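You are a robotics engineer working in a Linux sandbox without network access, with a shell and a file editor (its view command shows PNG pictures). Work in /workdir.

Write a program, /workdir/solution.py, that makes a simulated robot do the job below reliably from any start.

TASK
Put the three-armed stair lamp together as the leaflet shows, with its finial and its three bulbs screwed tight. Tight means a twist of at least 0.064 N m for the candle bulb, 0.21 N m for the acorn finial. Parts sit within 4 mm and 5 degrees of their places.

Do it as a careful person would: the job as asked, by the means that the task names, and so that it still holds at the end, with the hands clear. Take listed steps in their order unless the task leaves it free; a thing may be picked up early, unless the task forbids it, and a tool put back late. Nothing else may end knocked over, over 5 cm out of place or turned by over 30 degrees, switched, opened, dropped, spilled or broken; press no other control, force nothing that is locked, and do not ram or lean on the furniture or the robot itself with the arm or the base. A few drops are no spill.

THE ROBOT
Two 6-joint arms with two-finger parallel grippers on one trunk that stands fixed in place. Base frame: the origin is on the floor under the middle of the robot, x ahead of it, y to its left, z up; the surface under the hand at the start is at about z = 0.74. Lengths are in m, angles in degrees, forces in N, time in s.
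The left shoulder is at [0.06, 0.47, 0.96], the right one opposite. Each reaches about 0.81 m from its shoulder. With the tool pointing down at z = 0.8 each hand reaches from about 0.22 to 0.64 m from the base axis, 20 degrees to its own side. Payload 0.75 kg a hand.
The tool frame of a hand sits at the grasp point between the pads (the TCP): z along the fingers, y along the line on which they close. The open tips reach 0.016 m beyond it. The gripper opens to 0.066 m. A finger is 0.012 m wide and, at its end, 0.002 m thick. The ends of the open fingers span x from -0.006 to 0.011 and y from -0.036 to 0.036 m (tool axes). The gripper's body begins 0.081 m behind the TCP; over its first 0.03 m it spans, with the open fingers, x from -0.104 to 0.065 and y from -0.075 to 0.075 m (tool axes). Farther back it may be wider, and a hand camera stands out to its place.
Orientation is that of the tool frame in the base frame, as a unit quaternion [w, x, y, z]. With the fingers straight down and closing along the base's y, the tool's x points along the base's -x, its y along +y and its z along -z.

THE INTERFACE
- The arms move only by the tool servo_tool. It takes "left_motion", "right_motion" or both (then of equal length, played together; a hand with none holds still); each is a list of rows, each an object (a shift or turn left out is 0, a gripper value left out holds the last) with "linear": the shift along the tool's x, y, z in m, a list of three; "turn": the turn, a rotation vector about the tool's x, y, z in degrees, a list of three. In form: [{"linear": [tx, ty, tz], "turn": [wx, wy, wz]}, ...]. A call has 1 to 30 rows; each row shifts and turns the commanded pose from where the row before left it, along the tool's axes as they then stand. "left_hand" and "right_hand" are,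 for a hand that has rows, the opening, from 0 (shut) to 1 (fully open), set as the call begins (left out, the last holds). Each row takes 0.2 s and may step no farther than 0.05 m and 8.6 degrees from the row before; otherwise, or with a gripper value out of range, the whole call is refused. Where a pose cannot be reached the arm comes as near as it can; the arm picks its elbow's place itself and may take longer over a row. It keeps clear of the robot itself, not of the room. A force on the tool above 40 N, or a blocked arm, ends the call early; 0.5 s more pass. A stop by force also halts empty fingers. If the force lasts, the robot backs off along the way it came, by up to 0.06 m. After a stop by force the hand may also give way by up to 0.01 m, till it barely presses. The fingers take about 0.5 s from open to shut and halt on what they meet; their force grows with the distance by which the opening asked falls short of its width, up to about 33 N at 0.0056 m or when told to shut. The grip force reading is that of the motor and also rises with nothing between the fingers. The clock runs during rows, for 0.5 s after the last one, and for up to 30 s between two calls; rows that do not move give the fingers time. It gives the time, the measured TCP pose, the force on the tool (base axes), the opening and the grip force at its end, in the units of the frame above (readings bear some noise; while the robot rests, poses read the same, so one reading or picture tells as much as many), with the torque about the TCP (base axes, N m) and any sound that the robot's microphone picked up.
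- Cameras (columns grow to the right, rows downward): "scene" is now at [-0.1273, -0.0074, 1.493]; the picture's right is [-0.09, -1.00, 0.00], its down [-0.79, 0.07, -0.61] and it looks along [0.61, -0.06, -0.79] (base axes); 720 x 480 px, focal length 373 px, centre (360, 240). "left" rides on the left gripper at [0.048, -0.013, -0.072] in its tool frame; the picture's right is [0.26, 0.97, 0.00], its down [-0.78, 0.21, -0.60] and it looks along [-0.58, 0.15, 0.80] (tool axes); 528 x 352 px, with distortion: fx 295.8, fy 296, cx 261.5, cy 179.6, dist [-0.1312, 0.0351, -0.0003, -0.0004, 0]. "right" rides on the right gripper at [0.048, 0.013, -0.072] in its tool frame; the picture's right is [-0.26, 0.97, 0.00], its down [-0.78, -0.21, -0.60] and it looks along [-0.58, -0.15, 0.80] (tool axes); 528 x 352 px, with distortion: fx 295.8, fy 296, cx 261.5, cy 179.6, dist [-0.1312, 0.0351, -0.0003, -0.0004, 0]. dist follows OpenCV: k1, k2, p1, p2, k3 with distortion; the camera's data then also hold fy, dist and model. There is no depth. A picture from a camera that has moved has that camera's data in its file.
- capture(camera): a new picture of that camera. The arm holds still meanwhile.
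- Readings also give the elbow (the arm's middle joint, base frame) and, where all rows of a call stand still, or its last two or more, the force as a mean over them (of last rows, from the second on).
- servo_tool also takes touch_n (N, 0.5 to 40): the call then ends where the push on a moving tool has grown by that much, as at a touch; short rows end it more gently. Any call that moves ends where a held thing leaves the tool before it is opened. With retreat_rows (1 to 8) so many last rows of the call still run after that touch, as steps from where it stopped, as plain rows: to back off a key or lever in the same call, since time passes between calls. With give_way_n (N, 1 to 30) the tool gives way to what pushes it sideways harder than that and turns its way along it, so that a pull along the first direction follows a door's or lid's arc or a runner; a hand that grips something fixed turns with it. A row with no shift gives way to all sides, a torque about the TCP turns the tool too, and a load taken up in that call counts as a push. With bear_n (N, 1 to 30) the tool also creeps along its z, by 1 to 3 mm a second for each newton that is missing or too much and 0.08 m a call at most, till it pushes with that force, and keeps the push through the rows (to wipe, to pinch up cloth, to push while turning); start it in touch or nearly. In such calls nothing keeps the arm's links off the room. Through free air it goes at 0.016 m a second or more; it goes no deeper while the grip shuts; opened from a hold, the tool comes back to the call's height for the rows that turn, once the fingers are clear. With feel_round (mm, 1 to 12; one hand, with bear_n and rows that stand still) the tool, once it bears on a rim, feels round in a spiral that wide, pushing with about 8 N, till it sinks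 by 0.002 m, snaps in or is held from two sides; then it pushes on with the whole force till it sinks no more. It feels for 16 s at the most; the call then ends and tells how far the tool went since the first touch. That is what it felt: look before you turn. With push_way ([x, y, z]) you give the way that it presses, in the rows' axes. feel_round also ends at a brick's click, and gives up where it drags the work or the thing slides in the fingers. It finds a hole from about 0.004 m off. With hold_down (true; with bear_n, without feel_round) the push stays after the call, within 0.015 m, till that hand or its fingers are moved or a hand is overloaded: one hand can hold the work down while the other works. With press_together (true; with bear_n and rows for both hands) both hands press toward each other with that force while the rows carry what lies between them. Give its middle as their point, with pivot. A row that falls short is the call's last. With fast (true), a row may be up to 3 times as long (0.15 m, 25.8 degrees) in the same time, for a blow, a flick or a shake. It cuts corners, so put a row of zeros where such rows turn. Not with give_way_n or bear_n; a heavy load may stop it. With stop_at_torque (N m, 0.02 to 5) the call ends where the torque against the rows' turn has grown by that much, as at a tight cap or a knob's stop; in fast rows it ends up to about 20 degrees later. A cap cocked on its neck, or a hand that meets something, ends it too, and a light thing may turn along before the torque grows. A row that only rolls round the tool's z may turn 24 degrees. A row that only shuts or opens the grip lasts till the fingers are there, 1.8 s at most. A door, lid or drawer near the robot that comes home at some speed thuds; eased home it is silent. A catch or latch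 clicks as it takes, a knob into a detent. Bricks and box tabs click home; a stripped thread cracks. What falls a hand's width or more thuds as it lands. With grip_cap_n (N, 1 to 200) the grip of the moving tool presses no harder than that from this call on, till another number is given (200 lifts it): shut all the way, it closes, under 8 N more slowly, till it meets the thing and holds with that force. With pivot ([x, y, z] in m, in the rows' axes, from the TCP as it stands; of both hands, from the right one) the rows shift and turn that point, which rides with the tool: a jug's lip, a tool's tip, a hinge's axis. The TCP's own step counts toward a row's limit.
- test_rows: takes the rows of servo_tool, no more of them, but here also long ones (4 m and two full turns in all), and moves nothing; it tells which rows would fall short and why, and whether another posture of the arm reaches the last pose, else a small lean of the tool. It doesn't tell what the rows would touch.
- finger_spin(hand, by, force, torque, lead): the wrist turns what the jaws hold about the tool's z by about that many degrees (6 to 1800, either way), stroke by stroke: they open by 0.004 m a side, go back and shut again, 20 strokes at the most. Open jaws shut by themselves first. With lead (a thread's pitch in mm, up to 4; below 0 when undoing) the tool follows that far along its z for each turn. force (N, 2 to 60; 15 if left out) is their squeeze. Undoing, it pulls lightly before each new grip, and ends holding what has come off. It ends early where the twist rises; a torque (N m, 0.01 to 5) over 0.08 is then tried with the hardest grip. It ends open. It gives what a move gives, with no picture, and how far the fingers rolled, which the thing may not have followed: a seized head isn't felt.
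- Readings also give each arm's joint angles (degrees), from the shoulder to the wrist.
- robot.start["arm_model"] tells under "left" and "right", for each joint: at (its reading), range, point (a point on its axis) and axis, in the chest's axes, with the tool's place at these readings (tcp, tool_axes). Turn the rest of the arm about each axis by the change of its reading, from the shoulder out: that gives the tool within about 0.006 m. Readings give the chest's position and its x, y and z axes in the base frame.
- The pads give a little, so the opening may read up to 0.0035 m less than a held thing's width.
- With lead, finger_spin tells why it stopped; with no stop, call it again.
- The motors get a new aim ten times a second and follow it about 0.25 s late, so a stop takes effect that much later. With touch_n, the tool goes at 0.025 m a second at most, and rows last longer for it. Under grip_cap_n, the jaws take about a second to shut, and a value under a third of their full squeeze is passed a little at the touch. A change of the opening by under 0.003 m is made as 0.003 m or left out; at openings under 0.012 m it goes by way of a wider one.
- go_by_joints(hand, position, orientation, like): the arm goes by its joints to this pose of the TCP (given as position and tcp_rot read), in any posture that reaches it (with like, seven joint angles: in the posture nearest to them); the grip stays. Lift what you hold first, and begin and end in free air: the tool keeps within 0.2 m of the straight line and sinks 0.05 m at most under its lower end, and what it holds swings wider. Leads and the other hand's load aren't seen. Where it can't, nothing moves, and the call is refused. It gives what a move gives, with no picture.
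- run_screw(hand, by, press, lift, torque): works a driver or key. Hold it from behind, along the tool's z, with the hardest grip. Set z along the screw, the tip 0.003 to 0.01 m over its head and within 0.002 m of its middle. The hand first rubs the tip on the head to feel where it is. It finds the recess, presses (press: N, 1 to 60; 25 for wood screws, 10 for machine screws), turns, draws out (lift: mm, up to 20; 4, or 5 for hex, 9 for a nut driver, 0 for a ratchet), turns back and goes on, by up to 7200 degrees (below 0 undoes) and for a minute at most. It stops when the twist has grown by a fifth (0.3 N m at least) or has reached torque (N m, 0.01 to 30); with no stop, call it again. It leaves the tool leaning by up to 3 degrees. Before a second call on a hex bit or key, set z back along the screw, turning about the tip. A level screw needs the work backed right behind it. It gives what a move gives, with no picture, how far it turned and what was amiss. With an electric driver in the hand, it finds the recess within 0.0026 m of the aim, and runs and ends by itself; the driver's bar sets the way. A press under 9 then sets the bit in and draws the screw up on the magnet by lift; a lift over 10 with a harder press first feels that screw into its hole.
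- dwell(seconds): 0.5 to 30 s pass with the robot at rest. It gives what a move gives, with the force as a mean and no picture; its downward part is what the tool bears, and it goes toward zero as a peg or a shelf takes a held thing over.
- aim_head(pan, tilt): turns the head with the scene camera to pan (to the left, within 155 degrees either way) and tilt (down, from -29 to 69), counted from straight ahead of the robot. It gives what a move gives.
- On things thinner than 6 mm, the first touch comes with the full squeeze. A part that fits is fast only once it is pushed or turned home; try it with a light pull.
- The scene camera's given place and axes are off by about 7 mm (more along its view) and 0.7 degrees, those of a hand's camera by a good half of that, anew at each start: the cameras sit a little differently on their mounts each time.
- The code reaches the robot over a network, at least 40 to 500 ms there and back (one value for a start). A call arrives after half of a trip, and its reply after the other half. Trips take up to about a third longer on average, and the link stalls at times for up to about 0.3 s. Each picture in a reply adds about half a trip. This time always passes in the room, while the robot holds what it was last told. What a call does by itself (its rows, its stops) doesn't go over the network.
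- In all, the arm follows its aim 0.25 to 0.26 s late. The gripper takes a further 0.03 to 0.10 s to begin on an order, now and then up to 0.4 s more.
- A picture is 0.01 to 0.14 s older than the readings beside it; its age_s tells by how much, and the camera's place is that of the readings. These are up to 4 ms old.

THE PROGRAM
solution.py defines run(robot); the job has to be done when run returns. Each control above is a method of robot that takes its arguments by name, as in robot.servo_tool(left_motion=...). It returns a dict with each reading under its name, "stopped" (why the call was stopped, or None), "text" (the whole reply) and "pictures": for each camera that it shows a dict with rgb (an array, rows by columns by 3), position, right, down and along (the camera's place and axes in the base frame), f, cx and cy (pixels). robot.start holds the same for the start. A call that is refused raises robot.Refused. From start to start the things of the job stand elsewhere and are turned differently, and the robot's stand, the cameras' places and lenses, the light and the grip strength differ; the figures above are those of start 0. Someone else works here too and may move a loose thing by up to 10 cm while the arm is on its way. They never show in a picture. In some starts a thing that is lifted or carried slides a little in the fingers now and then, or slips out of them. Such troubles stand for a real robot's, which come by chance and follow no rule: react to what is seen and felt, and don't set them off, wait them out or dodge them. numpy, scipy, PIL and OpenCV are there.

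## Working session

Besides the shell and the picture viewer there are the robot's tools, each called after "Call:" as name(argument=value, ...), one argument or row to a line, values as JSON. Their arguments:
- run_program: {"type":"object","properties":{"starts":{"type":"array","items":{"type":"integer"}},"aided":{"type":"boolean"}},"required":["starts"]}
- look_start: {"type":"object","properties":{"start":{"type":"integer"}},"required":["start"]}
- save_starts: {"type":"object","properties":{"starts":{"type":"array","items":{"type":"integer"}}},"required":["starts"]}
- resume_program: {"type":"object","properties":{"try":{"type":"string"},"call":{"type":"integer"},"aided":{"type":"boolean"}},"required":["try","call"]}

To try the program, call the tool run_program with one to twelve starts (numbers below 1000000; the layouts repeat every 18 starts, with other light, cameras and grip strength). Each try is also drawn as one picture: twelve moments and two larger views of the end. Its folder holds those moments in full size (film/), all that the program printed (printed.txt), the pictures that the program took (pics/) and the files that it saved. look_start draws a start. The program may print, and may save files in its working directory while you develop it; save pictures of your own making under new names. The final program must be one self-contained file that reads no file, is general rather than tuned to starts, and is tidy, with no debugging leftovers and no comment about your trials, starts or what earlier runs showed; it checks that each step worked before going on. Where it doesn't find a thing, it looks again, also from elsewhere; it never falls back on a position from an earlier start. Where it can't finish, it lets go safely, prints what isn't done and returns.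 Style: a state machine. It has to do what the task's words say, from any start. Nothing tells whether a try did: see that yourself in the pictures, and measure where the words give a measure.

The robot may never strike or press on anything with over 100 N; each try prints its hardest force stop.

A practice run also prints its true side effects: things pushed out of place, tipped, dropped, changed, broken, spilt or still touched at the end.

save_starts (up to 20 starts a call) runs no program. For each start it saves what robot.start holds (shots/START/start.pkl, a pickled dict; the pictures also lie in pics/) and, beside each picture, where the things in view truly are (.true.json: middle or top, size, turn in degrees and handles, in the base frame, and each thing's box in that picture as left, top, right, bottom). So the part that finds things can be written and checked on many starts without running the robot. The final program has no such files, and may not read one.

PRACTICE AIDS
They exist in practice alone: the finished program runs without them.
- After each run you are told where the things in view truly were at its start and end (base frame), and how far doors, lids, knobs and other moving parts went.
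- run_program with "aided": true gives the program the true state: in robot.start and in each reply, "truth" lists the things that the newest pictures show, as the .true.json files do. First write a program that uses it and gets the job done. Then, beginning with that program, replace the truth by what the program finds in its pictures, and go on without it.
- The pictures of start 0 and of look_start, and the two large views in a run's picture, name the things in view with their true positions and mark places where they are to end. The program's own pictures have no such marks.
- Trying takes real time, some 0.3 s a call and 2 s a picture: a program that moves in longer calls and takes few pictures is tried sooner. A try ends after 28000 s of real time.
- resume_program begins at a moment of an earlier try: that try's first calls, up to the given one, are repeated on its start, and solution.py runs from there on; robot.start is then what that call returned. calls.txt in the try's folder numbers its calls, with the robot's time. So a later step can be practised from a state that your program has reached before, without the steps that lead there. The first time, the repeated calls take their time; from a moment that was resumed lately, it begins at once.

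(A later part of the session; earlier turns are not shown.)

```bash
cd /workdir && cat src/j_plan.py
```

```text
# ---------------------------------------------------------------- choosing grasps and places

STANDOFF = 50 * MM
BLOCK_CORNER = np.array([-96, 7.8, -50.7]) * MM
CORNER_FIRST = np.array([-9, -9, 0]) * DEG
HALF_IN = 12 * MM


class Place:
    """Where a thing is, or is to be: a pose on a parent, which it enters from above by depth.

    The fit is close over the last stretch, named gate; peg is the point of the thing that must find the way in.
    """

    def __init__(self, local, parent=None, depth=0.0, gate=None, peg=(0, 0, 0), cost=0.0):
        self.local, self.parent, self.depth, self.peg, self.cost = local, parent, depth, np.array(peg, float), cost
        self.gate = depth if gate is None else gate
        self.mouth = self.peg + self.gate * UP
        self.clear_height = max(depth, 15 * MM) + 25 * MM

    @property
    def T(self):
        return self.local if self.parent is None else self.parent.T @ self.local

    @property
    def in_lamp(self):
        return self.parent is not None and self.parent.kind.is_part

    @property
    def snug(self):
        """Whether it is a pocket of the hub, which a block has to enter corner first."""
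        return self.peg.any() and self.depth > HALF_IN

    @property
    def tipped(self):
        """The pose, in the place's frame, in which a block begins to enter."""
        return moved(turned(np.eye(4), CORNER_FIRST, self.peg), (self.depth - 2 * MM) * UP)

    def error(self, thing):
        """How far the peg of a thing is from where it should be."""
        return apply(inv(self.T) @ thing.T, self.peg) - self.peg


def holder_places(holder):
    if holder.kind.name == 'bulb holder':
        return [Place(T @ shift(z=6.5 * MM), holder, 13.5 * MM) for T in BULB_HOLES]
    return [Place(T @ shift(0, 90.5 * MM, 75 * MM) @ rz(np.pi / 2) @ ry(2.8 * DEG), holder, 6 * MM, peg=BLOCK_CORNER)
            for T in ARM_POCKETS]


def lamp_places(name, parent):
    """The places in the lamp for a kind of part, on the foot or on an arm."""
    if name == 'arm':
        return [Place(T @ shift(ARM_SPAN * MM, 0, SOCKET_TOP * MM), parent, 20.8 * MM, peg=BLOCK_CORNER) for T in SLOTS]
    if name == 'bulb':
        return [Place(shift(z=-14 * MM), parent, 14 * MM)]
    if name == 'shade':
        return [Place(shift(z=-29 * MM), parent, 89 * MM, 7.7 * MM)]
    height = HUB_TOP + {'cover': 0, 'column': 28, 'finial': 88}[name]
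    return [Place(shift(z=height * MM), parent, (ROD_TOP - height) * MM)]


def free_places(world, thing):
    """The places for a thing, in the lamp and in its holder, that no other has taken."""
    name = thing.kind.name
    places = [place for holder in world.all(name + ' holder') if holder.known for place in holder_places(holder)]
    if name in ('bulb', 'shade'):
        places += [place for arm in world.all('arm') if arm.in_lamp for place in lamp_places(name, arm)]
    elif name in ('arm', 'cover', 'column', 'finial'):
        places += [place for foot in world.all('foot') if foot.known for place in lamp_places(name, foot)]
    others = [other for other in world.all(name) if other.known and other is not thing]
    return [place for place in places if all(gap(place.T, other.T)[0] > 25 * MM for other in others)]


def find_seat(world, thing):
    """Notes the place, if any, in which a thing is seen to stand, and lets it ride with that."""
    thing.seat = None
    for place in free_places(world, thing):
        off, peg = inv(place.T) @ thing.T, place.error(thing)
        if norm(peg[:2]) < 12 * MM and -8 * MM < peg[2] < place.depth + 8 * MM and lean(off) < 25 * DEG:
            if thing.kind.is_round or abs(heading(off[:3, 0])) < 20 * DEG:
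                thing.seat = place
    thing.pass_to(thing.seat.parent if thing.seat else None)


def strain(q, at_need=False):
    """How awkward postures are for fine work: stretched out, with a straight wrist, or twisted."""
    stretched, straight = np.maximum(55 * DEG - q[..., 2], 0), np.maximum(28 * DEG - np.abs(q[..., 4]), 0)
    cost = (stretched / (14 * DEG)) ** 2 + (straight / (8 * DEG)) ** 2 + 4 * (q[..., 4] < 0)
    cost += (q[..., 3] / (90 * DEG)) ** 2 + 0.3 * (q[..., 5] / np.pi) ** 2
    return np.where(within_limits(q, at_need) & (np.abs(q[..., 4]) > (10 if at_need else 12) * DEG), cost, np.inf)


def upright_frame(thing, T):
    """The pose of a round thing spun so that its y axis is level; that of another thing as it is."""
    if not thing.kind.is_round or abs(T[2, 2]) > 0.9:
        return T
    return T @ rz(np.arctan2(-T[2, 1], -T[2, 0]))


def on_block(grasps):
    """Whether these poses of the tool, in the frame of a lamp arm, hold it by its block."""
    return grasps[..., 0, 3] < -60 * MM


def backed(grasps, distance):
    """Grasps drawn back from the thing: along the fingers, or from a block toward its top."""
    drawn = grasps.copy()
    drawn[..., :3, 3] += distance * np.where(on_block(grasps)[..., None], UP, -grasps[..., :3, 2])
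    return drawn


def blindness(hand, tools, point):
    """For each pose of the tool, a cost that grows as a point nears the border of the hand's pictures."""
    seen = apply(inv(tools @ hand.camera.local), point[None])[:, 0]
    outward = (np.abs(seen[:, :2]) / np.maximum(seen[:, 2:], 1 * MM) / (0.95, 0.62)).max(1)
    return 6 * np.clip((outward - 0.55) / 0.4, 0, 1.5) ** 2


class Access:
    """The cost, for one hand, of each grasp of a thing at a place, with the posture that it takes.

    The grasps are the tool's poses in the thing's frame: those of its kind, or others with the row of the kind's
    grasp from which they stem.
    """

    def __init__(self, world, hand, thing, place, obstacles, grasps=None, row=None):
        kind, held = thing.kind, grasps is not None
        grasps = grasps if held else kind.grasps
        rows = np.full(len(grasps), row) if held else np.arange(len(grasps))
        self.hand, self.place, self.frame = hand, place, upright_frame(thing, place.T)
        self.tools, width, wide = self.frame @ grasps, kind.width[rows], kind.opening[rows]
        last, extra = self.frame, np.where(kind.leeway[rows] < 8 * MM, 1.5, 0)
        if place.gate:
            extra += blindness(hand, shift(z=place.gate + 8 * MM) @ self.tools, apply(place.T, place.mouth))
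        if place.peg.any():
            extra += np.where(on_block(grasps), 0, np.inf)
        stages = [(shift(z=place.clear_height) @ self.tools, width)]
        if place.snug:
            stages.append((self.frame @ place.tipped @ grasps, width))
            last = moved(last, (HALF_IN + 3 * MM) * UP)
        stages[:0] = [(last @ grasps, wide), (last @ backed(grasps, STANDOFF), wide)]
        q = hand.postures(np.stack([poses for poses, _ in stages]))
        cost = np.where(np.abs(q - q[0]).max((0, 3)) < 45 * DEG, strain(q, held).max(0), np.inf)
        branch, each = np.argmin(cost, 1), np.arange(len(grasps))
        q, self.cost = q[:, each, branch], cost[each, branch]
        self.q = q[0]
        slant = np.arccos(np.clip(-self.tools[:, 2, 2], -1, 1))
        self.cost += np.where(slant < 80 * DEG, (slant / (55 * DEG)) ** 2 + extra, np.inf)
        for stage, (_, openings) in enumerate(stages):
            for opening in np.unique(openings):
                live = np.flatnonzero(np.isfinite(self.cost) & (openings == opening))
                if not len(live):
                    continue
                room = world.clearance(hand, q[stage, live], opening, obstacles, 12 * MM, others=False)
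                fits = room > (-0.5 if held else 1) * MM
                self.cost[live] += np.where(fits, ((12 * MM - room) / (8 * MM)) ** 2, np.inf)
                if stage == 0 and not held:
                    balls, itself = gripper_balls(opening), [(thing.shape, np.eye(4))]
                    room = world.gaps(apply(grasps[live], balls[:, :3]), balls[:, 3], itself, 5 * MM)
                    self.cost[live[room < 2 * MM]] = np.inf
        self.cost += world.rng.uniform(0, min(thing.troubles, 3), len(grasps))
        self.best = int(np.argmin(self.cost))
        self.open = np.isfinite(self.cost[self.best])


class Move:
    """One hand's way to take a thing from one place to another."""

    def __init__(self, kind, source, target):
        self.hand, self.source, self.target = source.hand, source, target
        putting = np.repeat(target.cost.reshape(-1, YAWS).min(1), YAWS) if kind.is_round else target.cost[kind.squared]
        self.grasp = int(np.argmin(source.cost + putting))
        self.cost = source.cost[self.grasp] + putting[self.grasp]


def easiest(world, thing, place, obstacles):
    """The access of the hand that takes a thing at a place more easily."""
    return min((Access(world, hand, thing, place, obstacles) for hand in world.hands), key=lambda a: a.cost[a.best])


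def free_spots(world, radius, obstacles, wishes):
    """For each wished place, a nearby one on the table with room for a thing of this radius and a hand."""
    grid = np.mgrid[0.24:0.68:0.015, -0.62:0.62:0.015].reshape(2, -1).T
    grid = grid[world.on_table(grid) > radius + 20 * MM]
    column = np.stack([np.c_[grid, np.full(len(grid), TABLE_Z + z)] for z in (0.01, 0.04, 0.08, 0.14)], 1)
    room = world.gaps(column, radius + np.array([0, 0, 0.01, 0.03]), obstacles, 45 * MM)
    spots = []
    for wish in wishes:
        cost = np.linalg.norm(grid - wish, axis=1) - 3 * room + np.where(room < 12 * MM, np.inf, 0)
        if len(cost) and np.isfinite(cost.min()):
            spot = grid[np.argmin(cost)]
            spots += [spot] if all(norm(spot - other) > 0.04 for other in spots) else []
    return spots


def stopovers(world, thing, rests=None):
    """Places where a thing can be put down and taken anew, in one of its stable rests unless others are given."""
    kind, places, obstacles = thing.kind, [], world.obstacles(but=[thing]) + world.reserved
    wishes = [(0.3, 0), (0.45, 0)] + [(x, side * y) for side in (1, -1)
                                      for x, y in ((0.3, 0.2), (0.48, 0.16), (0.32, 0.38), (0.5, 0.4))]
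    for spot in free_spots(world, thing.shape.radius, obstacles, wishes):
        for rest in rests or kind.stable_rests():
            lying = lean(rest) > 1 * DEG
            places += [Place(shift(*spot, TABLE_Z) @ rz(yaw) @ rest, cost=2.0 * lying + 6 * norm(spot - (0.38, 0)))
                       for yaw in ([0] if kind.is_round and not lying else np.arange(8) * np.pi / 4)]
    for place in free_places(world, thing) if kind.name == 'bulb' else ():
        rest = [(shape, T) for shape, T in obstacles if shape is not place.parent.shape]
        if not place.in_lamp and world.load_clearance(thing, place.T[None], rest)[0] > 3 * MM:
            place.cost = 1.0
            places.append(place)
    return places


def first_move(world, thing, goals):
    """The cost of the cheapest chain of moves that brings a thing to one of the goals, and its first move.

    A thing is not put down where what is still to come would bar the way to it.
    """
    regrasp = 7.0
    obstacles = world.obstacles(but=[thing])

    def accesses(place, to_come=world.to_come * (thing.kind.name != 'foot')):
        return [Access(world, hand, thing, place, obstacles + to_come) for hand in world.hands]

    def cheapest(sources, ends):
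        """From the accesses of one place to any of (accesses, cost of the rest)."""
        options = [(Move(thing.kind, source, target), rest) for targets, rest in ends
                   for source, target in zip(sources, targets) if source.open and target.open]
        return min(((move.cost + rest, move) for move, rest in options), key=lambda o: o[0], default=(np.inf, None))

    here = accesses(thing.place, [])
    if not any(access.open for access in here):
        return np.inf, None
    ends = [(accesses(goal), goal.cost) for goal in goals]
    if thing.kind.name == 'arm' and world.to_come:
        by_block = on_block(thing.kind.grasps)
        ends = [(end, cost + min(2 * regrasp, *(access.cost[by_block].min() for access in end))) for end, cost in ends]
    cost, move = cheapest(here, ends)
    if cost > regrasp + 1 + min(goal.cost for goal in goals):
        stops = [accesses(place) for place in stopovers(world, thing)]
        reach = ends
        for _ in range(2):
            reach = [(stop, regrasp + stop[0].place.cost + cheapest(stop, reach)[0]) for stop in stops]
            reach = ends + sorted((end for end in reach if np.isfinite(end[1])), key=lambda end: end[1])[:40]
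            cost, move = cheapest(here, reach)
            if cost < 2 * regrasp + 2:
                break
    return cost, move


def blockers(world, thing):
    """The loose parts that keep the hands from a thing."""
    loose = [other for other in world.known(but=[thing]) if other.is_loose]
    access = easiest(world, thing, thing.place, world.obstacles(but=[thing, *loose]))
    return [other for other in loose if access.open
            and np.isinf(Access(world, access.hand, thing, thing.place, [(other.shape, other.T)]).cost[access.best])]


# ---------------------------------------------------------------- choosing where the lamp stands

FOOT_RADIUS, LAMP_RADIUS = 70 * MM, 136 * MM


class Site:
    """The best spot for the foot: one from which the blocks and all screwed parts are in easy reach.

    The more reluctance, the more it takes to have the foot moved; a former choice is kept unless it is much worse.
    """

    def __init__(self, world, reluctance, former=None):
        foot = world.all('foot')[0]
        here, upright = foot.T[:2, 3], rz(heading(foot.T[:3, 0]))
        grid = np.mgrid[0.32:0.56:0.01, -0.24:0.245:0.01].reshape(2, -1).T
        grid = grid[(world.on_table(grid) > FOOT_RADIUS + 10 * MM) & (np.linalg.norm(grid - here, axis=1) > 15 * MM)]
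        spots = np.vstack([here, grid])
        way = np.linalg.norm(spots - here, axis=1)
        cost = 8 * way + reluctance * (way > 0)

        def postures_at(hand, tools):
            return hand.postures(np.array([shift(*spot, TABLE_Z) for spot in spots])[:, None] @ tools)

        sockets = [apply(upright @ T, (ARM_SPAN * MM, 0, 0.18)) for T in SLOTS]
        above = np.array([moved(TOOL_DOWN, point) for point in sockets + [0.235 * UP]])
        elbows = np.nan_to_num([postures_at(hand, above)[..., 0, 2] for hand in world.hands]).max(0)
        cost += np.where(elbows > 30 * DEG, (np.maximum(55 * DEG - elbows, 0) / (14 * DEG)) ** 2, 99).sum(1)
        arms = np.mean([arm.middle for arm in world.all('arm')], 0)
        hand = min(world.hands, key=lambda hand: norm(arms - shoulder(hand.side)))
        grasps = world.kinds['arm'].grasps[on_block(world.kinds['arm'].grasps)][[3, 5]]
        for place in lamp_places('arm', None):
            stages = [postures_at(hand, upright @ place.local @ T @ grasps) for T in (shift(z=0.065), place.tipped)]
            cost += np.minimum(strain(np.array(stages)).max(0).min(2), 20).mean(1)
        for hand in world.hands:
            farthest = np.max([np.linalg.norm(spots + s[:2] - shoulder(hand.side)[:2], axis=1) for s in sockets], 0)
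            cost += 25 * np.clip(farthest - 0.64, 0, 0.12)
        track = here + np.linspace(0, 1, 12)[:, None, None] * (spots - here)
        blocking = {}
        for thing in world.known(but=[foot]):
            outline = apply(thing.T, thing.shape.skin[:150])[:, :2]
            apart = np.linalg.norm(track[..., None, :] - outline, axis=3).min(2)
            passing = (apart[1:].min(0) < np.minimum(FOOT_RADIUS + 12 * MM, apart[0] - 1 * MM)) & (way > 0)
            if thing.kind.is_part:
                blocking[thing] = passing | (apart[-1] < LAMP_RADIUS + (35 if thing.kind.name == 'shade' else 15) * MM)
                cost += 2.5 * blocking[thing]
            else:
                room = apart[-1] - (LAMP_RADIUS if thing.kind.name == 'leaflet' else FOOT_RADIUS + 10 * MM)
                cost += 99 * (passing | (room < 0)) + 30 * np.maximum(0.09 - room, 0)
        if former:
            cost -= 3 * (np.linalg.norm(spots - former.place.T[:2, 3], axis=1) < 5 * MM)
        best = np.argmin(cost)
        self.cost, self.reached = cost[best], best == 0
        self.place = Place(shift(*spots[best], TABLE_Z) @ upright)
        self.room = [(world.free_room, self.place.T)] + [(foot.shape, shift(*spot, TABLE_Z)) for spot in track[:, best]]
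        self.lamp = [(foot.shape, self.place.T)]
        for name in ('arm', 'cover', 'column', 'finial'):
            self.lamp += [(world.kinds[name].shape, self.place.T @ place.local) for place in lamp_places(name, None)]
        self.lamp += [(world.kinds['bulb'].shape, T @ lamp_places('bulb', None)[0].local) for _, T in self.lamp[1:4]]
        lasting = world.obstacles(but=[foot, *blocking]) + self.lamp
        self.in_the_way = [thing for thing, blocks in blocking.items()
                           if blocks[best] or not easiest(world, thing, thing.place, lasting).open]
```

```bash
cd /workdir && cat src/l_job.py src/i_find.py
```

```text
# ---------------------------------------------------------------- the job

class Assembly:
    """The job as a state machine: each state is a method that gives the next state, or None at the end."""

    STEPS = ('arm', 'cover', 'column', 'finial', 'bulb', 'shade')
    HEAD_AIMS = ((0, 50), (15, 55), (-15, 55))
    MOST_SETBACKS, MOST_STATES = 40, 700

    def __init__(self, robot):
        self.world = World(robot)
        self.foot = self.world.all('foot')[0]
        self.parts = [thing for thing in self.world.things if thing.kind.is_part]
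        self.thing = self.move = self.grasp = self.setting = self.targets = None
        self.site, self.reluctance, self.sweep_points = None, 4.0, []
        self.setbacks = self.surveys = 0
        self.reviewed = False

    def run(self, state):
        for _ in range(self.MOST_STATES):
            try:
                say('STATE', state.__name__)
                state = state()
            except Trouble as trouble:
                say('TROUBLE', trouble)
                print(f'Setback: {trouble}.')
                self.setbacks += 1
                state = self.recover if self.setbacks < self.MOST_SETBACKS + 8 else None
            if state is None:
                break
        self.finish()

    # -- what is done

    @staticmethod
    def is_set(thing):
        """Whether a part stands in the lamp well enough to be fastened, or to be left as it is."""
        if not thing.in_lamp:
            return False
        seat, kind = thing.seat, thing.kind
        error, slant = seat.error(thing), lean(inv(seat.T) @ thing.T)
        if kind.torque:
            on_thread = thing.turns > 0.5 or (error[2] < kind.thread + 3 * MM and slant < 20 * DEG)
            return on_thread and not thing.spins_idly
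        if kind.name == 'arm':
            return error[2] < seat.depth - 2 * MM and norm(error[:2]) < 7 * MM and slant < 8 * DEG
        return error[2] < 3.5 * MM and norm(error[:2]) < 4 * MM and slant < 5 * DEG

    def goals(self, thing):
        """The free places in the lamp for a part; those far from it come first, while the way there is open."""
        places = [place for place in free_places(self.world, thing) if place.in_lamp]
        apart = [norm(place.T[:2, 3] - thing.T[:2, 3]) for place in places]
        for place, distance in zip(places, apart):
            place.cost = 15 * (max(apart) - distance) * (thing.kind.name != 'arm')
        return places

    def stopovers(self, thing, rests=None):
        return stopovers(self.world, thing, rests)

    # -- states that look

    def get_ready(self):
        for hand in self.world.hands:
            hand.jump(PARKED)
        self.survey()
        return self.calibrate

    def calibrate(self):
        """Lets each hand's camera see its own fingers and the table, which shows how the arm's readings err."""
        world = self.world
        for hand in world.hands:
            hand.set_opening(FULL_OPENING)
            for x, y, yaw, pitch in ((0.3, 0.3, -0.5, 0), (0.36, 0.16, -0.9, 0.2)):
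                world.travel(hand, hand.postures(shift(x, y * hand.side, 1.0) @ tool_facing(yaw * hand.side, pitch))[0])
                world.find_fingers(hand, world.picture(hand))
                world.look(hand)
            world.park(hand)
        return self.choose_job

    def survey(self):
        """Looks from the head, with the arms out of the way, for all that is missing."""
        world = self.world
        for hand in world.hands:
            world.park(hand)
        pan, tilt = self.HEAD_AIMS[self.surveys % len(self.HEAD_AIMS)]
        world.call('aim_head', pan=pan, tilt=tilt)
        view = world.look()
        if world.table_sides is None:
            world.find_table(view)
        self.surveys += 1
        search = Search(world, view)
        for thing in world.things:
            if not thing.known:
                search.find(thing, 0.45)
        lost = [thing for thing in self.parts if not thing.known]
        if not lost:
            return self.choose_job
        points = [np.array([x, y, TABLE_Z]) for x in (0.3, 0.46, 0.62) for y in np.arange(-0.5, 0.51, 0.2)]
        self.sweep_points = sorted(points, key=lambda point: norm(point - lost[0].middle))
        self.sweep_points[:0] = [(*thing.middle[:2], TABLE_Z) for thing in lost if thing.middle[2] > 0.5]
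        return self.sweep

    def sweep(self):
        """Looks over the table with the hands' cameras, a stretch at a time, for the parts that are still missing."""
        lost = [thing for thing in self.parts if not thing.known]
        if not lost:
            return self.choose_job
        if not self.sweep_points:
            self.world.mirages = []
            self.setbacks += 8
            raise Trouble(f'the {lost[0].kind.name} is nowhere to be seen')
        point = np.array(self.sweep_points.pop(0))
        hand = self.world.go_and_see(point)
        if hand:
            search = Search(self.world, self.world.look(hand))
            for thing in lost:
                search.find(thing, 0.55, point, 0.2)
        return self.sweep

    def inspect(self):
        """Makes sure from close by that a thing is there, and how it lies."""
        world, thing = self.world, self.thing
        where = thing.middle
        for attempt in range(2):
            hand = world.go_and_see(where, [thing], vary=attempt + thing.troubles)
            if hand is None:
                break
            thing.known = thing.seat is not None or not thing.kind.is_part
            view = world.look(hand, [thing])
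            if thing.in_lamp and not view.outcome.get(thing) and self.foot.misses >= 2:
                self.thing = self.foot
                return self.inspect
            thing.known = bool(view.outcome.get(thing)) or Search(world, view, [thing]).has_sunk(thing)
            if thing.known or any(Search(world, view).find(thing, 0.55, where, radius) for radius in (0.08, 0.2)):
                thing.checked = norm(thing.middle - where) < 0.05
                find_seat(world, thing)
                return self.choose_job
        thing.known, thing.checked, thing.seat = False, False, None
        world.mirages.append((thing.kind.name, where))
        return self.survey

    # -- states that decide

    def choose_job(self):
        world = self.world
        if self.setbacks >= self.MOST_SETBACKS:
            return None
        if not all(thing.known for thing in self.parts):
            return self.survey
        doubtful = [thing for thing in world.known() if thing.doubtful]
        if doubtful:
            self.thing = min(doubtful, key=lambda thing: min(norm(thing.middle - h.T[:3, 3]) for h in world.hands))
            return self.inspect
        world.reserved, world.to_come = [], []
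        if not any(thing.in_lamp for thing in self.parts):
            site = self.site = Site(world, self.reluctance, self.site)
            say('site', site.place.T[:2, 3] / MM, 'cost', site.cost, site.reached, [t.kind.name for t in site.in_the_way])
            world.reserved, world.to_come = site.room, site.lamp
            if site.in_the_way:
                return self.pick(site.in_the_way, self.stopovers)
            if not site.reached:
                return self.pick([self.foot], lambda foot: [site.place])
            world.to_come = []
        for name in self.STEPS:
            undone = [thing for thing in world.all(name) if not (thing.done and thing.in_lamp)]
            for self.thing in filter(self.is_set, undone):
                return self.fasten
            if undone:
                return self.pick(undone, self.goals)
        return None if self.reviewed else self.review

    def plan(self, things, goals_of):
        """Chooses the easiest of these things and the first move toward its goals; tells whether there is one."""
        plans = [(*first_move(self.world, thing, goals_of(thing)), thing) for thing in things]
        cost, self.move, self.thing = min(plans, key=lambda plan: plan[0] + 3 * plan[2].troubles)
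        return np.isfinite(cost)

    def pick(self, things, goals_of):
        return self.take if self.plan(things, goals_of) else self.make_room

    def make_room(self):
        """Has a part moved that keeps the hands from a thing; failing that, the thing is to be raked."""
        thing, in_the_way = self.thing, blockers(self.world, self.thing)
        self.world.reserved = self.world.reserved + [(self.world.free_room, shift(*thing.middle[:2], TABLE_Z))]
        if in_the_way and self.plan(in_the_way, self.stopovers):
            return self.take
        self.thing = thing
        return self.rake

    def review(self):
        """Has the outer parts of the finished lamp looked at once more."""
        self.reviewed = True
        for thing in self.world.all('shade') + self.world.all('finial'):
            thing.checked, thing.done = False, thing.kind.torque > 0
        return self.choose_job

    # -- states that act

    def take(self):
        self.grasp = Grasp(self.world, self.thing, self.move.source, self.move.grasp)
        self.grasp.approach()
        self.grasp.close()
        self.targets = [self.move.target.place]
        if self.thing is self.foot:
            return self.slide_foot
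        self.grasp.lift()
        return self.set_down

    def rake(self):
        world, thing = self.world, self.thing
        thing.checked = False
        if thing is self.foot or thing.seat:
            raise Trouble(f'there is no way to move the {thing.kind.name}')
        thing.troubles += 1
        Rake(world, thing).push()
        return self.choose_job

    def slide_foot(self):
        self.reluctance *= 1.1
        self.grasp.drag(self.targets[0])
        self.reluctance *= 1.8
        self.grasp.release()
        return self.choose_job

    def set_down(self):
        self.setting = Setting(self.grasp, self.targets)
        self.setting.arrive()
        self.setting.enter()
        self.setting.lower()
        return self.let_go

    def let_go(self):
        thing, place = self.thing, self.setting.place
        self.grasp.release(place.parent)
        thing.troubles += 0.5 * (not place.in_lamp)
        if place.in_lamp and not self.is_set(thing):
            thing.checked = False
            thing.loosen(2, 3, thing.level_frame)
            raise Trouble(f'the {thing.kind.name} does not seem to sit in its place')
        self.world.look()
        return self.choose_job

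    def fasten(self):
        """Pushes an arm home or screws a part tight; the other parts only rest in their seats."""
        kind = self.thing.kind
        if kind.torque or kind.name == 'arm':
            self.grasp = (Screwing if kind.torque else Pushing)(self.world, self.thing)
            self.grasp.approach()
            self.grasp.fasten()
        if kind.name in ('cover', 'column'):
            self.thing.take_seat(shift(z=self.thing.seat.error(self.thing)[2]))
        if kind.name == 'finial':
            for thing in self.parts:
                if thing.kind.name in ('arm', 'cover', 'column'):
                    thing.take_seat()
        self.thing.done = True
        return self.choose_job

    # -- states that mend

    def recover(self):
        """Gets the hands into free air; a thing that is still held is put down where it can be taken anew."""
        self.world.call('dwell', seconds=0.5)
        if self.thing:
            self.thing.troubles += 1
        grasp = self.grasp
        if grasp and grasp.hand.load:
            if grasp.holds() and grasp.thing is not self.foot:
                return self.put_aside
            grasp.give_up()
        if grasp and not grasp.over:
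            grasp.withdraw()
        return self.choose_job

    def put_aside(self):
        """Tries the intended place once more, then a stopover, then any way of laying the thing on the table."""
        grasp, thing = self.grasp, self.grasp.thing
        grasp.rescues += 1
        if grasp.rescues > 5:
            grasp.abandon()
            return self.choose_job
        grasp.rise()
        if grasp.rescues > 3:
            self.targets = self.stopovers(thing, [resting(thing.shape, -thing.local[2, :3])] + thing.kind.rests)
        elif grasp.rescues > 1:
            self.targets = self.stopovers(thing) + [grasp.source]
        return self.set_down

    def finish(self):
        """Leaves nothing in the hands, takes them away, and tells what is not done."""
        for hand in self.world.hands:
            for step in (self.grasp.abandon if hand.load else None, lambda: self.world.park(hand)):
                try:
                    step and step()
                except Trouble as trouble:
                    print(f'Setback: {trouble}.')
        undone = [thing.kind.name for thing in self.parts if thing is not self.foot and not thing.done]
        print('Not done: ' + ', '.join(undone) + '.' if undone else 'The lamp is together.')


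def run(robot):
    job = Assembly(robot)
    job.run(job.get_ready)


# ---------------------------------------------------------------- finding things

class Search:
    """Finds things in one view by trying their rests all over the table."""

    def __init__(self, world, view, but=()):
        self.world, self.view = world, view
        self.evidence = view.share - np.float32(0.45)
        self.evidence[..., WHITE] *= np.clip((view.signal[..., 0] - 0.45) / 0.3, 0.1, 1)  # a shade is dark inside
        self.evidence[(view.robot_depth < 9) | ~world.table_in(view)] = 0
        self.evidence[[0, -1]] = self.evidence[:, [0, -1]] = 0
        for thing in world.known(but):
            self.explain(thing)

    def explain(self, thing):
        """What a known thing covers speaks for no other; only holders and the leaflet leave room before them."""
        kind = thing.kind
        covered = np.any([self.view.covered_by(apply(thing.T, piece), 4 if kind.name == 'leaflet' else 1)[0]
                          for piece in kind.shape.pieces], 0)
        if kind.material == WOOD:
            self.evidence[covered, BRASS] -= 0.6 * np.maximum(self.evidence[covered, WOOD], 0)
        self.evidence[covered, slice(None) if kind.is_part else kind.material] = -0.05

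    def colour_score(self, kind, poses, offsets=np.zeros((1, 3))):
        """For each pose and each shift of it, how well the colours under the shape suit it."""
        points = apply(poses, kind.probes)[:, None] + offsets[:, None]
        return self.evidence[(*self.view.cells(self.view.pixels(points)), kind.probe_material)] @ kind.probe_weight

    def guesses(self, kind, centre, radius, count):
        """The poses, unlike each other, that suit the colours best."""
        step = np.clip(kind.shape.radius / 16, 2.5 * MM, 8 * MM)
        grid = np.mgrid[0.15:0.9:step, -0.8:0.8:step, 0:1].reshape(3, -1).T
        in_reach = np.hypot(grid[:, 0] - shoulder(1)[0], np.abs(grid[:, 1]) - shoulder(1)[1]) < 0.76
        grid = grid[(np.linalg.norm(grid[:, :2] - centre[:2], axis=1) < radius) & (in_reach | (not kind.is_part))]
        promising = cv2.dilate(np.ascontiguousarray(self.evidence[..., kind.material]), np.ones((3, 3))) > 0.05
        poses, scores = [], []
        for rest in kind.rests:
            mark = apply(rest, kind.mark)
            heights = (10 * MM, 40 * MM, 70 * MM) if kind.name == 'shade' else (mark[2],)
            spots = grid[np.any([promising[self.view.cells(self.view.pixels(grid + (TABLE_Z + z) * UP))]
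                                 for z in heights], 0)]
            for yaw in kind.yaws(rest) if len(spots) else ():
                T = shift(z=TABLE_Z) @ rz(yaw) @ shift(*-mark[:2]) @ rest
                score = self.colour_score(kind, T[None], spots)[0]
                for k in np.argsort(-score)[:200]:
                    poses.append(moved(T, spots[k]))
                    scores.append(score[k] + 0.1 * (len(kind.yaws(rest)) == 1))
        if not poses:
            return []
        poses, scores, chosen = np.array(poses), np.array(scores), []
        ends = kind.shape.radius * np.vstack([np.zeros(3), np.eye(3)[2 if kind.is_round else 0:]])
        ends = apply(poses, kind.shape.centre + ends)
        while len(chosen) < count and scores.max() > 0.03:
            best = np.argmax(scores)
            chosen.append(poses[best])
            scores[np.linalg.norm(ends - ends[best], axis=2).max(1) < min(0.6 * kind.shape.radius, 0.025)] = -1
        return chosen

    def quality(self, kind, fit):
        """How well a fit is borne out by edges, by the colours inside it and by those around it; at most about 1."""
        if fit is None or fit.edges < Fit.LEAST_EDGES:
            return 0.0
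        inside = self.colour_score(kind, fit.T[None])[0, 0]
        contrast = fit.contour.outline_score(fit.T, np.zeros((1, 6)), 2)[0]
        return 0.5 * fit.support + min(0.6 * inside, 3 * inside - 0.2) + 0.3 * contrast - 0.003 * fit.surprise

    def fit(self, thing, T, propped=False):
        """The quality and the fit for a thing that rests near a pose, on the table or, less surely, on a holder."""
        kind, world, into, J = thing.kind, self.world, adjoint(inv(T)), self.view.camera.jacobian()
        error = kind.rest_error(kind.yaw_step / DEG / 2, 3, propped)
        root = into @ adjoint(shift(*apply(T, kind.shape.centre))) * error
        spread = root @ root.T + into @ J @ world.belief.P @ J.T @ into.T
        others = world.in_front_of(self.view, thing, T)
        fit = best_fit(self.view, kind.shape, T, spread, others, kind.is_round, world.rng)
        if fit:
            fit.propped = propped
        return self.quality(kind, fit) - 0.05 * propped, fit

    def on_top(self, kind, T):
        """If a pose reaches into a holder, the one nearer to the camera that lies on top of it; else None."""
        holders = [(thing.shape, thing.T) for thing in self.world.known() if thing.kind.material == WOOD]
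        ray = self.view.T[:3, 3] - apply(T, kind.shape.centre)
        poses = np.array([moved(T, lift * ray / ray[2]) for lift in np.arange(0, 40, 3) * MM])
        points = apply(poses, kind.shape.skin[:250])
        first = np.argmax(self.world.gaps(points, np.zeros(points.shape[1]), holders, 5 * MM) > -3 * MM)
        return poses[first] if first and kind.is_round else None

    def best(self, thing, centre=np.zeros(2), radius=9.0, count=8):
        """The quality and the fit of the likeliest pose for a thing."""
        kind, world = thing.kind, self.world
        likely = [T for T in [thing.T] + [place.T for place in free_places(world, thing)]
                  if norm(T[:2, 3] - centre[:2]) < radius and T[2, 3] > TABLE_Z - 5 * MM]
        mirages = [spot for name, spot in world.mirages if name == kind.name and self.view.camera is world.eye]
        guesses = self.guesses(kind, centre, radius, count)
        trials = [(T, False) for T in guesses + likely] + [(self.on_top(kind, T), True) for T in guesses]
        fits = [self.fit(thing, T, propped) for T, propped in trials
                if T is not None and all(norm(apply(T, kind.shape.centre) - spot) > 0.025 for spot in mirages)]
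        return max(fits, key=lambda pair: pair[0], default=(0.0, None))

    def revise(self, thing):
        """Adopts another way of lying for a thing if this view clearly speaks for it; tells whether it did."""
        kept, (quality, fit) = self.fit(thing, thing.T)[0], self.best(thing, thing.middle, 0.04, 5)
        say('revise', thing.kind.name, kept, quality, fit and fit.T[:3, 2] @ thing.T[:3, 2])
        if quality < max(kept + 0.08, 0.55) or fit.T[:3, 2] @ thing.T[:3, 2] > 0.9:
            return False
        self.adopt(thing, fit)
        return True

    def has_sunk(self, thing):
        """Adopts the place in the lamp over which a part stood, if it is seen there; tells whether it did."""
        for place in free_places(self.world, thing):
            if place.in_lamp and norm(place.error(thing)[:2]) < 25 * MM and place.error(thing)[2] > -15 * MM:
                thing.seat = place
                thing.take_seat(shift(z=thing.kind.thread / 2))
                thing.loosen(0, thing.kind.thread / MM / 2 * UP, thing.T)
                return bool(self.world.measure(self.view, thing, True))
        return False

    def find(self, thing, least, centre=np.zeros(2), radius=9.0):
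        """Adopts the likeliest pose for a thing, if its quality is at least so high."""
        quality, fit = self.best(thing, centre, radius)
        say('find', thing.kind.name, self.world.things.index(thing), quality, fit and fit.propped, fit and apply(fit.T, thing.shape.centre) / MM)
        if quality > least:
            self.adopt(thing, fit)
        return thing.known

    def adopt(self, thing, fit):
        """Takes it that a thing lies as fitted; a foot keeps its turn as far as the fit leaves that open."""
        before = thing.T
        thing.put(fit.guess)
        error = thing.kind.rest_error(20, 20, fit.propped)
        thing.loosen(error[:3] / DEG, error[3:] / MM, thing.level_frame)
        thing.known, thing.checked, thing.done, thing.misses, thing.seat = True, False, False, 0, None
        self.world.learn(self.view, thing, fit)
        if thing.kind.name == 'foot':
            thing.local = min((thing.local @ T for T in SLOTS), key=lambda T: gap(T, before)[1])
            if any(cover.in_lamp for cover in self.world.all('cover')):
                thing.put(pose(before[:3, :3], thing.T[:3, 3]))
                thing.loosen(4 * UP, 3 - 2 * UP, thing.T)
        self.explain(thing)
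```

```bash
cd /workdir && cat src/d_parts.py src/f_belief.py
```

```text
# ---------------------------------------------------------------- the parts (sizes in mm)

HUB_TOP, ROD_TOP, ARM_SPAN, SOCKET_TOP = 87.3, 188.0, 108.85, 117.2
SLOTS = [rz(k * 2 * np.pi / 3) for k in range(3)]
BULB_HOLES = [shift(x * MM) for x in (-70, 0, 70)]
ARM_POCKETS = [shift(x * MM, -49.8 * MM) for x in (-80, 0, 80)]
YAWS = 24


def foot_solids():
    solids = [Lathe([(0, 0), (70, 0), (70, 7.1), (56, 15.4), (21.9, 25.6), (14.8, 38.4), (14.3, 47.8), (12.4, 54.2),
                     (29.1, 54.9), (37.9, 61.1), (37.9, HUB_TOP), (0, HUB_TOP)], BRASS, sides=64)]
    for T in SLOTS:
        for top, beyond in ((HUB_TOP, 37.9), (HUB_TOP + 30, 58)):
            solids += [Block((12.7, 28.7), (-8, 8), (64, top), BRASS, T, hollow=True),
                       Block((26.7, beyond), (-4.8, 4.8), (75.4, top), BRASS, T, hollow=True)]
    return solids + [Lathe([(0, 85), (3.8, 85), (3.8, 186.5), (2.8, ROD_TOP), (0, ROD_TOP)], STEEL)]


def arm_solids():
    """The origin is the middle of the socket's top; the square block lies toward -x."""
    bend = [(-82.3, -35.4), (-60.5, -35.4), (-42, -58.6), (-16.3, -59.8), (-1.1, -51.7), (0, -39.5)]
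    return [Block((-96, -80.3), (-7.8, 7.8), (-50.7, -29.9), BRASS), *tube(bend, 4.1, BRASS),
            Lathe([(0, -39.5), (5, -39.5), (10.6, -31.5), (26.8, -30), (26.8, -21.3), (25, -21.3), (25, -29),
                   (0, -29)], BRASS),
            Lathe([(0, -30), (10.6, -30), (10.6, 0), (6.3, 0), (6.3, -15), (0, -15)], WHITE)]


def cover_solids():
    return [Lathe([(4.3, 0), (39, 0), (39, 4.5), (30, 7.1), (12.4, 15), (12.7, 24.3), (10.9, 28), (4.3, 28)], BRASS,
                  sides=64)]


def column_solids():
    return [Lathe([(4.3, 0), (13.9, 0), (13.9, 3.4), (9.5, 10.4), (12.6, 34), (8.5, 50.6), (13, 55.7), (13.8, 60),
                   (4.3, 60)], BROWN)]


def finial_solids():
    return [Lathe([(0, 14), (4.3, 14), (4.3, 0), (9.7, 0), (9.7, 3.8), (6.6, 5.8), (13.3, 10.1), (14.4, 17.5),
                   (12.9, 26.1), (8, 33.7), (0, 38)], BRASS)]


def bulb_solids():
    return [Lathe([(0, 0), (3.5, 0), (5.4, 1.6), (5.4, 14.6), (0, 14.6)], STEEL),
            Lathe([(0, 13.6), (7.9, 13.6), (12.3, 23.3), (13.5, 35.7), (12.9, 43.7), (8.8, 60.4), (2, 71.6), (0, 74)],
                  WHITE)]


def shade_solids():
    outside = [(22.8, 0), (23.3, 10), (27.5, 22.4), (29, 34.2), (28.6, 53.2), (27.2, 64.9), (29.5, 80)]
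    return [Lathe(outside + [(r - 2.7, z) for r, z in outside[::-1]], WHITE)]


def bulb_holder_solids():
    return [Block((-100, 100), (-22, 22), (0, 20), WOOD)] + [Bore(6.5, 5, 20, WOOD, T) for T in BULB_HOLES]


def arm_holder_solids():
    solids = [Block((-118, 118), (-69, 69), (0, 6.7), WOOD)]
    for T in ARM_POCKETS:
        solids += [Block((-15.1, 15.1), (-15.1, 15.1), (5.7, 34.1), WOOD, T),
                   Block((-9, 9), (-9, 9), (12, 34.1), WOOD, T, hollow=True),
                   Block((-9, 9), (-9, 9), (12, 43), WOOD, T, hollow=True),
                   Block((-6.1, 6.1), (52.9, 65.1), (5.7, 11.4), WOOD, T)]
    return solids


def leaflet_solids():
    """The origin is the middle of the lower front edge; the sheet leans toward +x."""
    return [Wedge((0, 193, -210, 210, 0), (149, 193, -210, 210, 262), WHITE)]


def finger_solids():
    half = FULL_OPENING / MM / 2
    return [Wedge((-21.1, 19.8, half + 4.9, half + 24.6, -40), (-1.7, 8.2, half - 0.26, half + 1.32, 16), BLACK),
            Wedge((-21.1, 19.8, -half - 24.6, -half - 4.9, -40), (-1.7, 8.2, -half - 1.32, -half + 0.26, 16), BLACK)]


def resting(shape, up):
    """The pose on the table in which this direction of the shape points up, its middle over the origin."""
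    T = pose(exp(swing(up, UP))) @ shift(*-shape.centre)
    return shift(z=-apply(T, shape.point)[:, 2].min()) @ T


class Kind:
    """A sort of thing: its shape, the ways in which it rests, and the grasps that suit it.

    Each hold gives a height on the thing's axis, how far beyond the TCP that point lies, the width there (all mm),
    and the least and greatest tilt of the hand from the axis (degrees). An arm can also be held by its block,
    even askew, for the pads then turn it square.
    A screwed part needs a torque, and sinks by its thread, a lead for each turn.
    """

    def __init__(self, name, solids, count, grid=1.0, ups=(UP,), holds=(), squeeze=200, is_round=True,
                 torque=0.0, lead=0.0, thread=0.0, roughness=0.15):
        self.name, self.count, self.is_round, self.squeeze = name, count, is_round, squeeze
        self.torque, self.lead, self.thread = torque, lead, thread * MM
        self.shape = Shape(solids, grid * MM, roughness * MM)
        self.material = np.bincount(self.shape.material).argmax()
        self.rests = [resting(self.shape, up) for up in ups]
        self.is_part = bool(holds)
        self.choose_probes()
        self.yaw_step = np.clip(10 * MM / self.shape.radius, 4 * DEG, 20 * DEG)
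        rows = [(0, 0, height, 0, 0, depth, width, 11, pitch, yaw, 0) for height, depth, width, least, most in holds
                for pitch in np.arange(-135, 136, 7.5) if least <= abs(pitch) <= most
                for yaw in np.arange(YAWS) * 360 / YAWS]
        if name == 'arm':
            rows += [(-88.1, 0, -34.5, 3.2, 0, 14, 15.6, leeway, pitch, 180 * (pitch > 0), skew)
                     for leeway, skew in ((11, 0), (5, 0), (6, 6), (6, -6))
                     for pitch in (5, 10, 15, 20, 25, -25, -30, -35)]
        rows = np.reshape(rows, (-1, 11)) * np.r_[[MM] * 8, [DEG] * 3]
        self.points, self.width, self.leeway, self.pitch, self.yaw, self.skew = rows[:, :3], *rows[:, 6:].T
        self.squared = np.arange(len(rows))
        for row in np.flatnonzero(self.skew):
            self.squared[row] = np.flatnonzero((self.pitch == self.pitch[row]) & (self.skew == 0))[-1]
        self.opening = np.minimum(self.width + 2 * self.leeway, FULL_OPENING)
        self.grasps = rx(self.skew) @ tool_facing(self.yaw, self.pitch)
        self.grasps[:, :3, 3] = self.points - np.einsum('nij,nj->ni', self.grasps[:, :3, :3], rows[:, 3:6])

    def choose_probes(self):
        """Points whose colours tell of the thing; one of them, the mark, is tried first."""
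        coloured = np.flatnonzero(self.shape.skin_material != STEEL)[:120]
        around = self.shape.skin[coloured, None] + np.mgrid[-2:3, -2:3, -2:3].reshape(3, -1).T * MM
        self.probes = around[np.arange(len(around)), np.argmin(self.shape.distance(around), 1)]
        self.probe_material = self.shape.skin_material[coloured]
        self.probe_weight = np.full(len(coloured), 1 / len(coloured))
        self.mark = self.probes[np.argmin(np.linalg.norm(self.probes - self.shape.centre, axis=1))]
        if self.name in ('arm', 'shade'):
            self.mark = np.array([-88, 0, -35] if self.name == 'arm' else [0, 0, 40]) * MM
        if self.name == 'leaflet':
            border = [(y, 0.0) for y in np.linspace(-0.2, 0.2, 14)]
            border += [(y, z) for y in (-0.21, 0.21) for z in np.linspace(0.02, 0.24, 8)]
            sheet = np.array([(0.568 * z, y, z) for y, z in border])
            inward = unit(np.array([(0.568 * (z == 0), -y * (z > 0), z == 0) for y, z in border]))
            self.probes = np.vstack([sheet + k * MM * inward for k in (6, 14, -6, -14)])
            self.probe_material, self.probe_weight = WHITE, np.repeat([1, 1, -1, -1], len(sheet)) / len(self.probes)
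            self.mark = self.probes.mean(0)

    def yaws(self, rest):
        """The turns about the upright in which a rest looks different."""
        if self.is_round and lean(rest) < 1 * DEG:
            return [0.0]
        least, most = {'leaflet': (-32, 33), 'foot': (0, 120), 'bulb holder': (0, 180)}.get(self.name, (0, 360))
        return np.arange(least * DEG, most * DEG, self.yaw_step)

    def rest_error(self, degrees, millimetres, propped):
        """Turns and shifts by which a thing may differ from a rest, given those in the table's plane."""
        tilt, height = {'arm': (8, 6), 'bulb': (2, 1), 'finial': (8, 1), 'leaflet': (1, 1)}.get(self.name, (0.15, 0.2))
        if propped:
            tilt, height, millimetres = 10, 6, millimetres + 3
        return np.r_[np.array([tilt, tilt, degrees]) * DEG, np.array([millimetres, millimetres, height]) * MM]

    def stable_rests(self):
        """The rests in which a thing of this kind can be left on the table."""
        return self.rests[{'finial': slice(2), 'shade': slice(2), 'arm': slice(1, 3)}.get(self.name, slice(1))]


def catalogue():
    side, nearly_side = (-1, 0, 0), (-1, 0, 0.07)
    fallen = [(x, sign * y, z) for x, y, z in ((0.04, 0.82, 0.57), (0.2, 0.98, 0), (0.21, 0.77, -0.6))
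              for sign in (1, -1)]
    kinds = [
        Kind('leaflet', leaflet_solids(), 1, grid=6, is_round=False, roughness=3),
        Kind('arm holder', arm_holder_solids(), 1, grid=2, is_round=False),
        Kind('bulb holder', bulb_holder_solids(), 1, grid=2, is_round=False),
        Kind('foot', foot_solids(), 1, grid=1.5, holds=[(104, 8, 7.6, 30, 60)], is_round=False),
        Kind('shade', shade_solids(), 3, ups=(UP, nearly_side), holds=[(66, 4, 58, 0, 45), (45, 4, 58, 30, 135)],
             squeeze=16, roughness=0.8),
        Kind('arm', arm_solids(), 3, ups=(UP, *fallen), holds=[(-10, 7, 21.2, 0, 75)], is_round=False),
        Kind('cover', cover_solids(), 1, holds=[(23, 9.5, 25, 0, 45)]),
        Kind('bulb', bulb_solids(), 3, ups=(nearly_side,), holds=[(36, 9, 27, 0, 135)], squeeze=16,
             torque=0.064, lead=2.54, thread=7.6),
        Kind('column', column_solids(), 1, ups=(UP, side), holds=[(48, 2, 27, 0, 30), (34, 9, 25, 30, 135)]),
        Kind('finial', finial_solids(), 1, ups=(side, UP, (-0.84, 0, -0.54)), holds=[(18, 9, 28.6, 0, 135)],
             torque=0.21, lead=1.25, thread=8.0)]
    return {kind.name: kind for kind in kinds}


# ---------------------------------------------------------------- what is believed, and how firmly

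class Belief:
    """A Kalman filter over the errors of arms, cameras and things. Each owner has six entries in it."""

    SIZE = 6 * 32

    def __init__(self):
        self.owners = []
        self.P = np.zeros((self.SIZE, self.SIZE))

    def enrol(self, owner):
        self.owners.append(owner)
        return slice(6 * len(self.owners) - 6, 6 * len(self.owners))

    def surprise(self, H, values, noise):
        return float(values @ np.linalg.solve(H @ self.P @ H.T + noise, values))

    def update(self, H, values, noise):
        HP = H @ self.P
        gain = np.linalg.solve(HP @ H.T + noise, HP).T
        self.P -= gain @ HP
        self.P = (self.P + self.P.T) / 2
        for owner, step in zip(self.owners, (gain @ values).reshape(-1, 6)):
            owner.correct(step)

    def fade(self, slot, kept):
        self.P[slot] *= kept
        self.P[:, slot] *= kept


class Angles:
    """Errors of an arm's six joints."""

    def __init__(self, belief, degrees):
        self.belief, self.slot = belief, belief.enrol(self)
        self.value, self.variance = np.zeros(6), np.diag((np.array(degrees) * DEG) ** 2)
        belief.P[self.slot, self.slot] = self.variance

    def correct(self, step):
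        self.value = self.value + step

    def fade(self, kept):
        self.value = self.value * kept
        self.belief.fade(self.slot, kept)
        self.belief.P[self.slot, self.slot] += (1 - kept ** 2) * self.variance


class Body:
    """Something with an uncertain pose on a parent: a hand, another body, or None for the room."""

    def __init__(self, belief, local, parent=None):
        self.belief, self.slot = belief, belief.enrol(self)
        self.local, self.parent = local, parent

    @property
    def T(self):
        return self.local if self.parent is None else self.parent.T @ self.local

    def jacobian(self):
        """Its small step in the base frame, per entry of the belief."""
        J = np.zeros((6, Belief.SIZE)) if self.parent is None else self.parent.jacobian()
        J[:, self.slot] += adjoint(self.T)
        return J

    def against(self, other):
        """Its small step in its own frame as seen from another, per entry of the belief."""
        return adjoint(inv(self.T)) @ (self.jacobian() - (0 if other is None else other.jacobian()))

    def correct(self, step):
        self.local = self.local @ twist(step)

    def covariance(self, degrees, millimetres, frame):
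        """The covariance, in its own frame, of turns and shifts of these sizes along a frame's axes."""
        root = adjoint(inv(self.T) @ frame) * np.r_[np.ones(3) * degrees * DEG, np.ones(3) * millimetres * MM]
        return root @ root.T

    def loosen(self, degrees, millimetres, frame):
        self.belief.P[self.slot, self.slot] += self.covariance(degrees, millimetres, frame)

    def put(self, local, parent=None):
        """Sets the pose anew, as certain and unrelated to all else."""
        self.local, self.parent = local, parent
        self.belief.fade(self.slot, 0)

    def pass_to(self, parent):
        """Changes the parent; the pose and what is known about it stay."""
        J, P, T = self.against(parent), self.belief.P, self.T
        P[self.slot] = J @ P
        P[:, self.slot] = P @ J.T
        self.local, self.parent = T if parent is None else inv(parent.T) @ T, parent

    def pull(self, goal, degrees, millimetres, frame, other=None):
        """Takes in that it lies at the goal pose, this closely along a frame's axes, as seen from another."""
        error = np.r_[np.ones(3) * degrees * DEG, np.ones(3) * millimetres * MM]
        H = adjoint(inv(frame) @ self.T) @ self.against(other)
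        self.belief.update(H, untwist(inv(frame) @ goal @ inv(self.T) @ frame), np.diag(error ** 2))


class Thing(Body):
    """A part of the lamp, a holder or the leaflet."""

    def __init__(self, belief, kind):
        super().__init__(belief, np.eye(4))
        self.kind, self.shape = kind, kind.shape
        self.known = self.checked = self.done = False
        self.misses = self.troubles = self.turns = 0
        self.seat = self.grip = None

    @property
    def place(self):
        return Place(self.local, self.parent, self.seat.depth if self.seat else 0.0, gate=0.0)

    @property
    def in_lamp(self):
        return self.known and self.seat is not None and self.seat.in_lamp

    @property
    def is_loose(self):
        return self.kind.is_part and self.kind.name != 'foot' and not self.in_lamp

    @property
    def may_lie_otherwise(self):
        """Whether it is a small part on the table, whose ends and rests look alike from some sides."""
        return self.seat is None and self.kind.name in ('finial', 'column', 'bulb')

    @property
    def doubtful(self):
        """Whether it needs a close look: a part that has had none, or a thing that pictures keep missing."""
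        return (self.kind.is_part and not self.checked) or (self.misses >= 3 and not self.in_lamp)

    @property
    def spins_idly(self):
        """Whether a screwed part has been given far more turns than its thread has."""
        return (self.turns - 2.5) * self.kind.lead * MM > 1.5 * self.kind.thread

    @property
    def held_firmly(self):
        """Whether it is a lamp arm held by the flats of its block, where it can sink but not turn."""
        return self.grip is not None and self.grip[0] < -60 * MM

    def take_seat(self, off=np.eye(4)):
        """Takes it that the thing stands in its seat, or just this far off it."""
        self.put(self.seat.local @ off, self.seat.parent)
        self.loosen(0.5, 0.5, self.T)

    def plays(self):
        """Covariances of ever larger moves that it may have made unnoticed."""
        if self.held_firmly:
            return [self.covariance(0, size * UP, self.T) for size in (0.5, 2, 5)]
        if self.grip is not None:
            frame = pose(self.parent.T[:3, :3], apply(self.T, self.grip))
            return [self.covariance(size * np.array([0.4, 1, 0.4]), size * np.array([0.4, 0.1, 0.4]), frame)
                    for size in (2, 6, 15)]
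        if self.kind.name in ('foot', 'arm holder', 'bulb holder'):
            return [self.covariance(1.5 * size * UP, size * (1 - UP), self.level_frame) for size in (1, 4)]
        if self.done:
            swings = [self.covariance(size * UP, 0, self.parent.T) for size in (2, 5) if self.kind.name == 'arm']
            return [self.covariance(0.5, 0.5, self.level_frame) + swing for swing in [0] + swings]
        return [self.covariance(degrees, millimetres, self.level_frame)
                for degrees, millimetres in ((1, 1), (np.array([3, 3, 6]), 4))]

    @property
    def middle(self):
        return apply(self.T, self.shape.centre)

    @property
    def level_frame(self):
        return shift(*self.middle)
```

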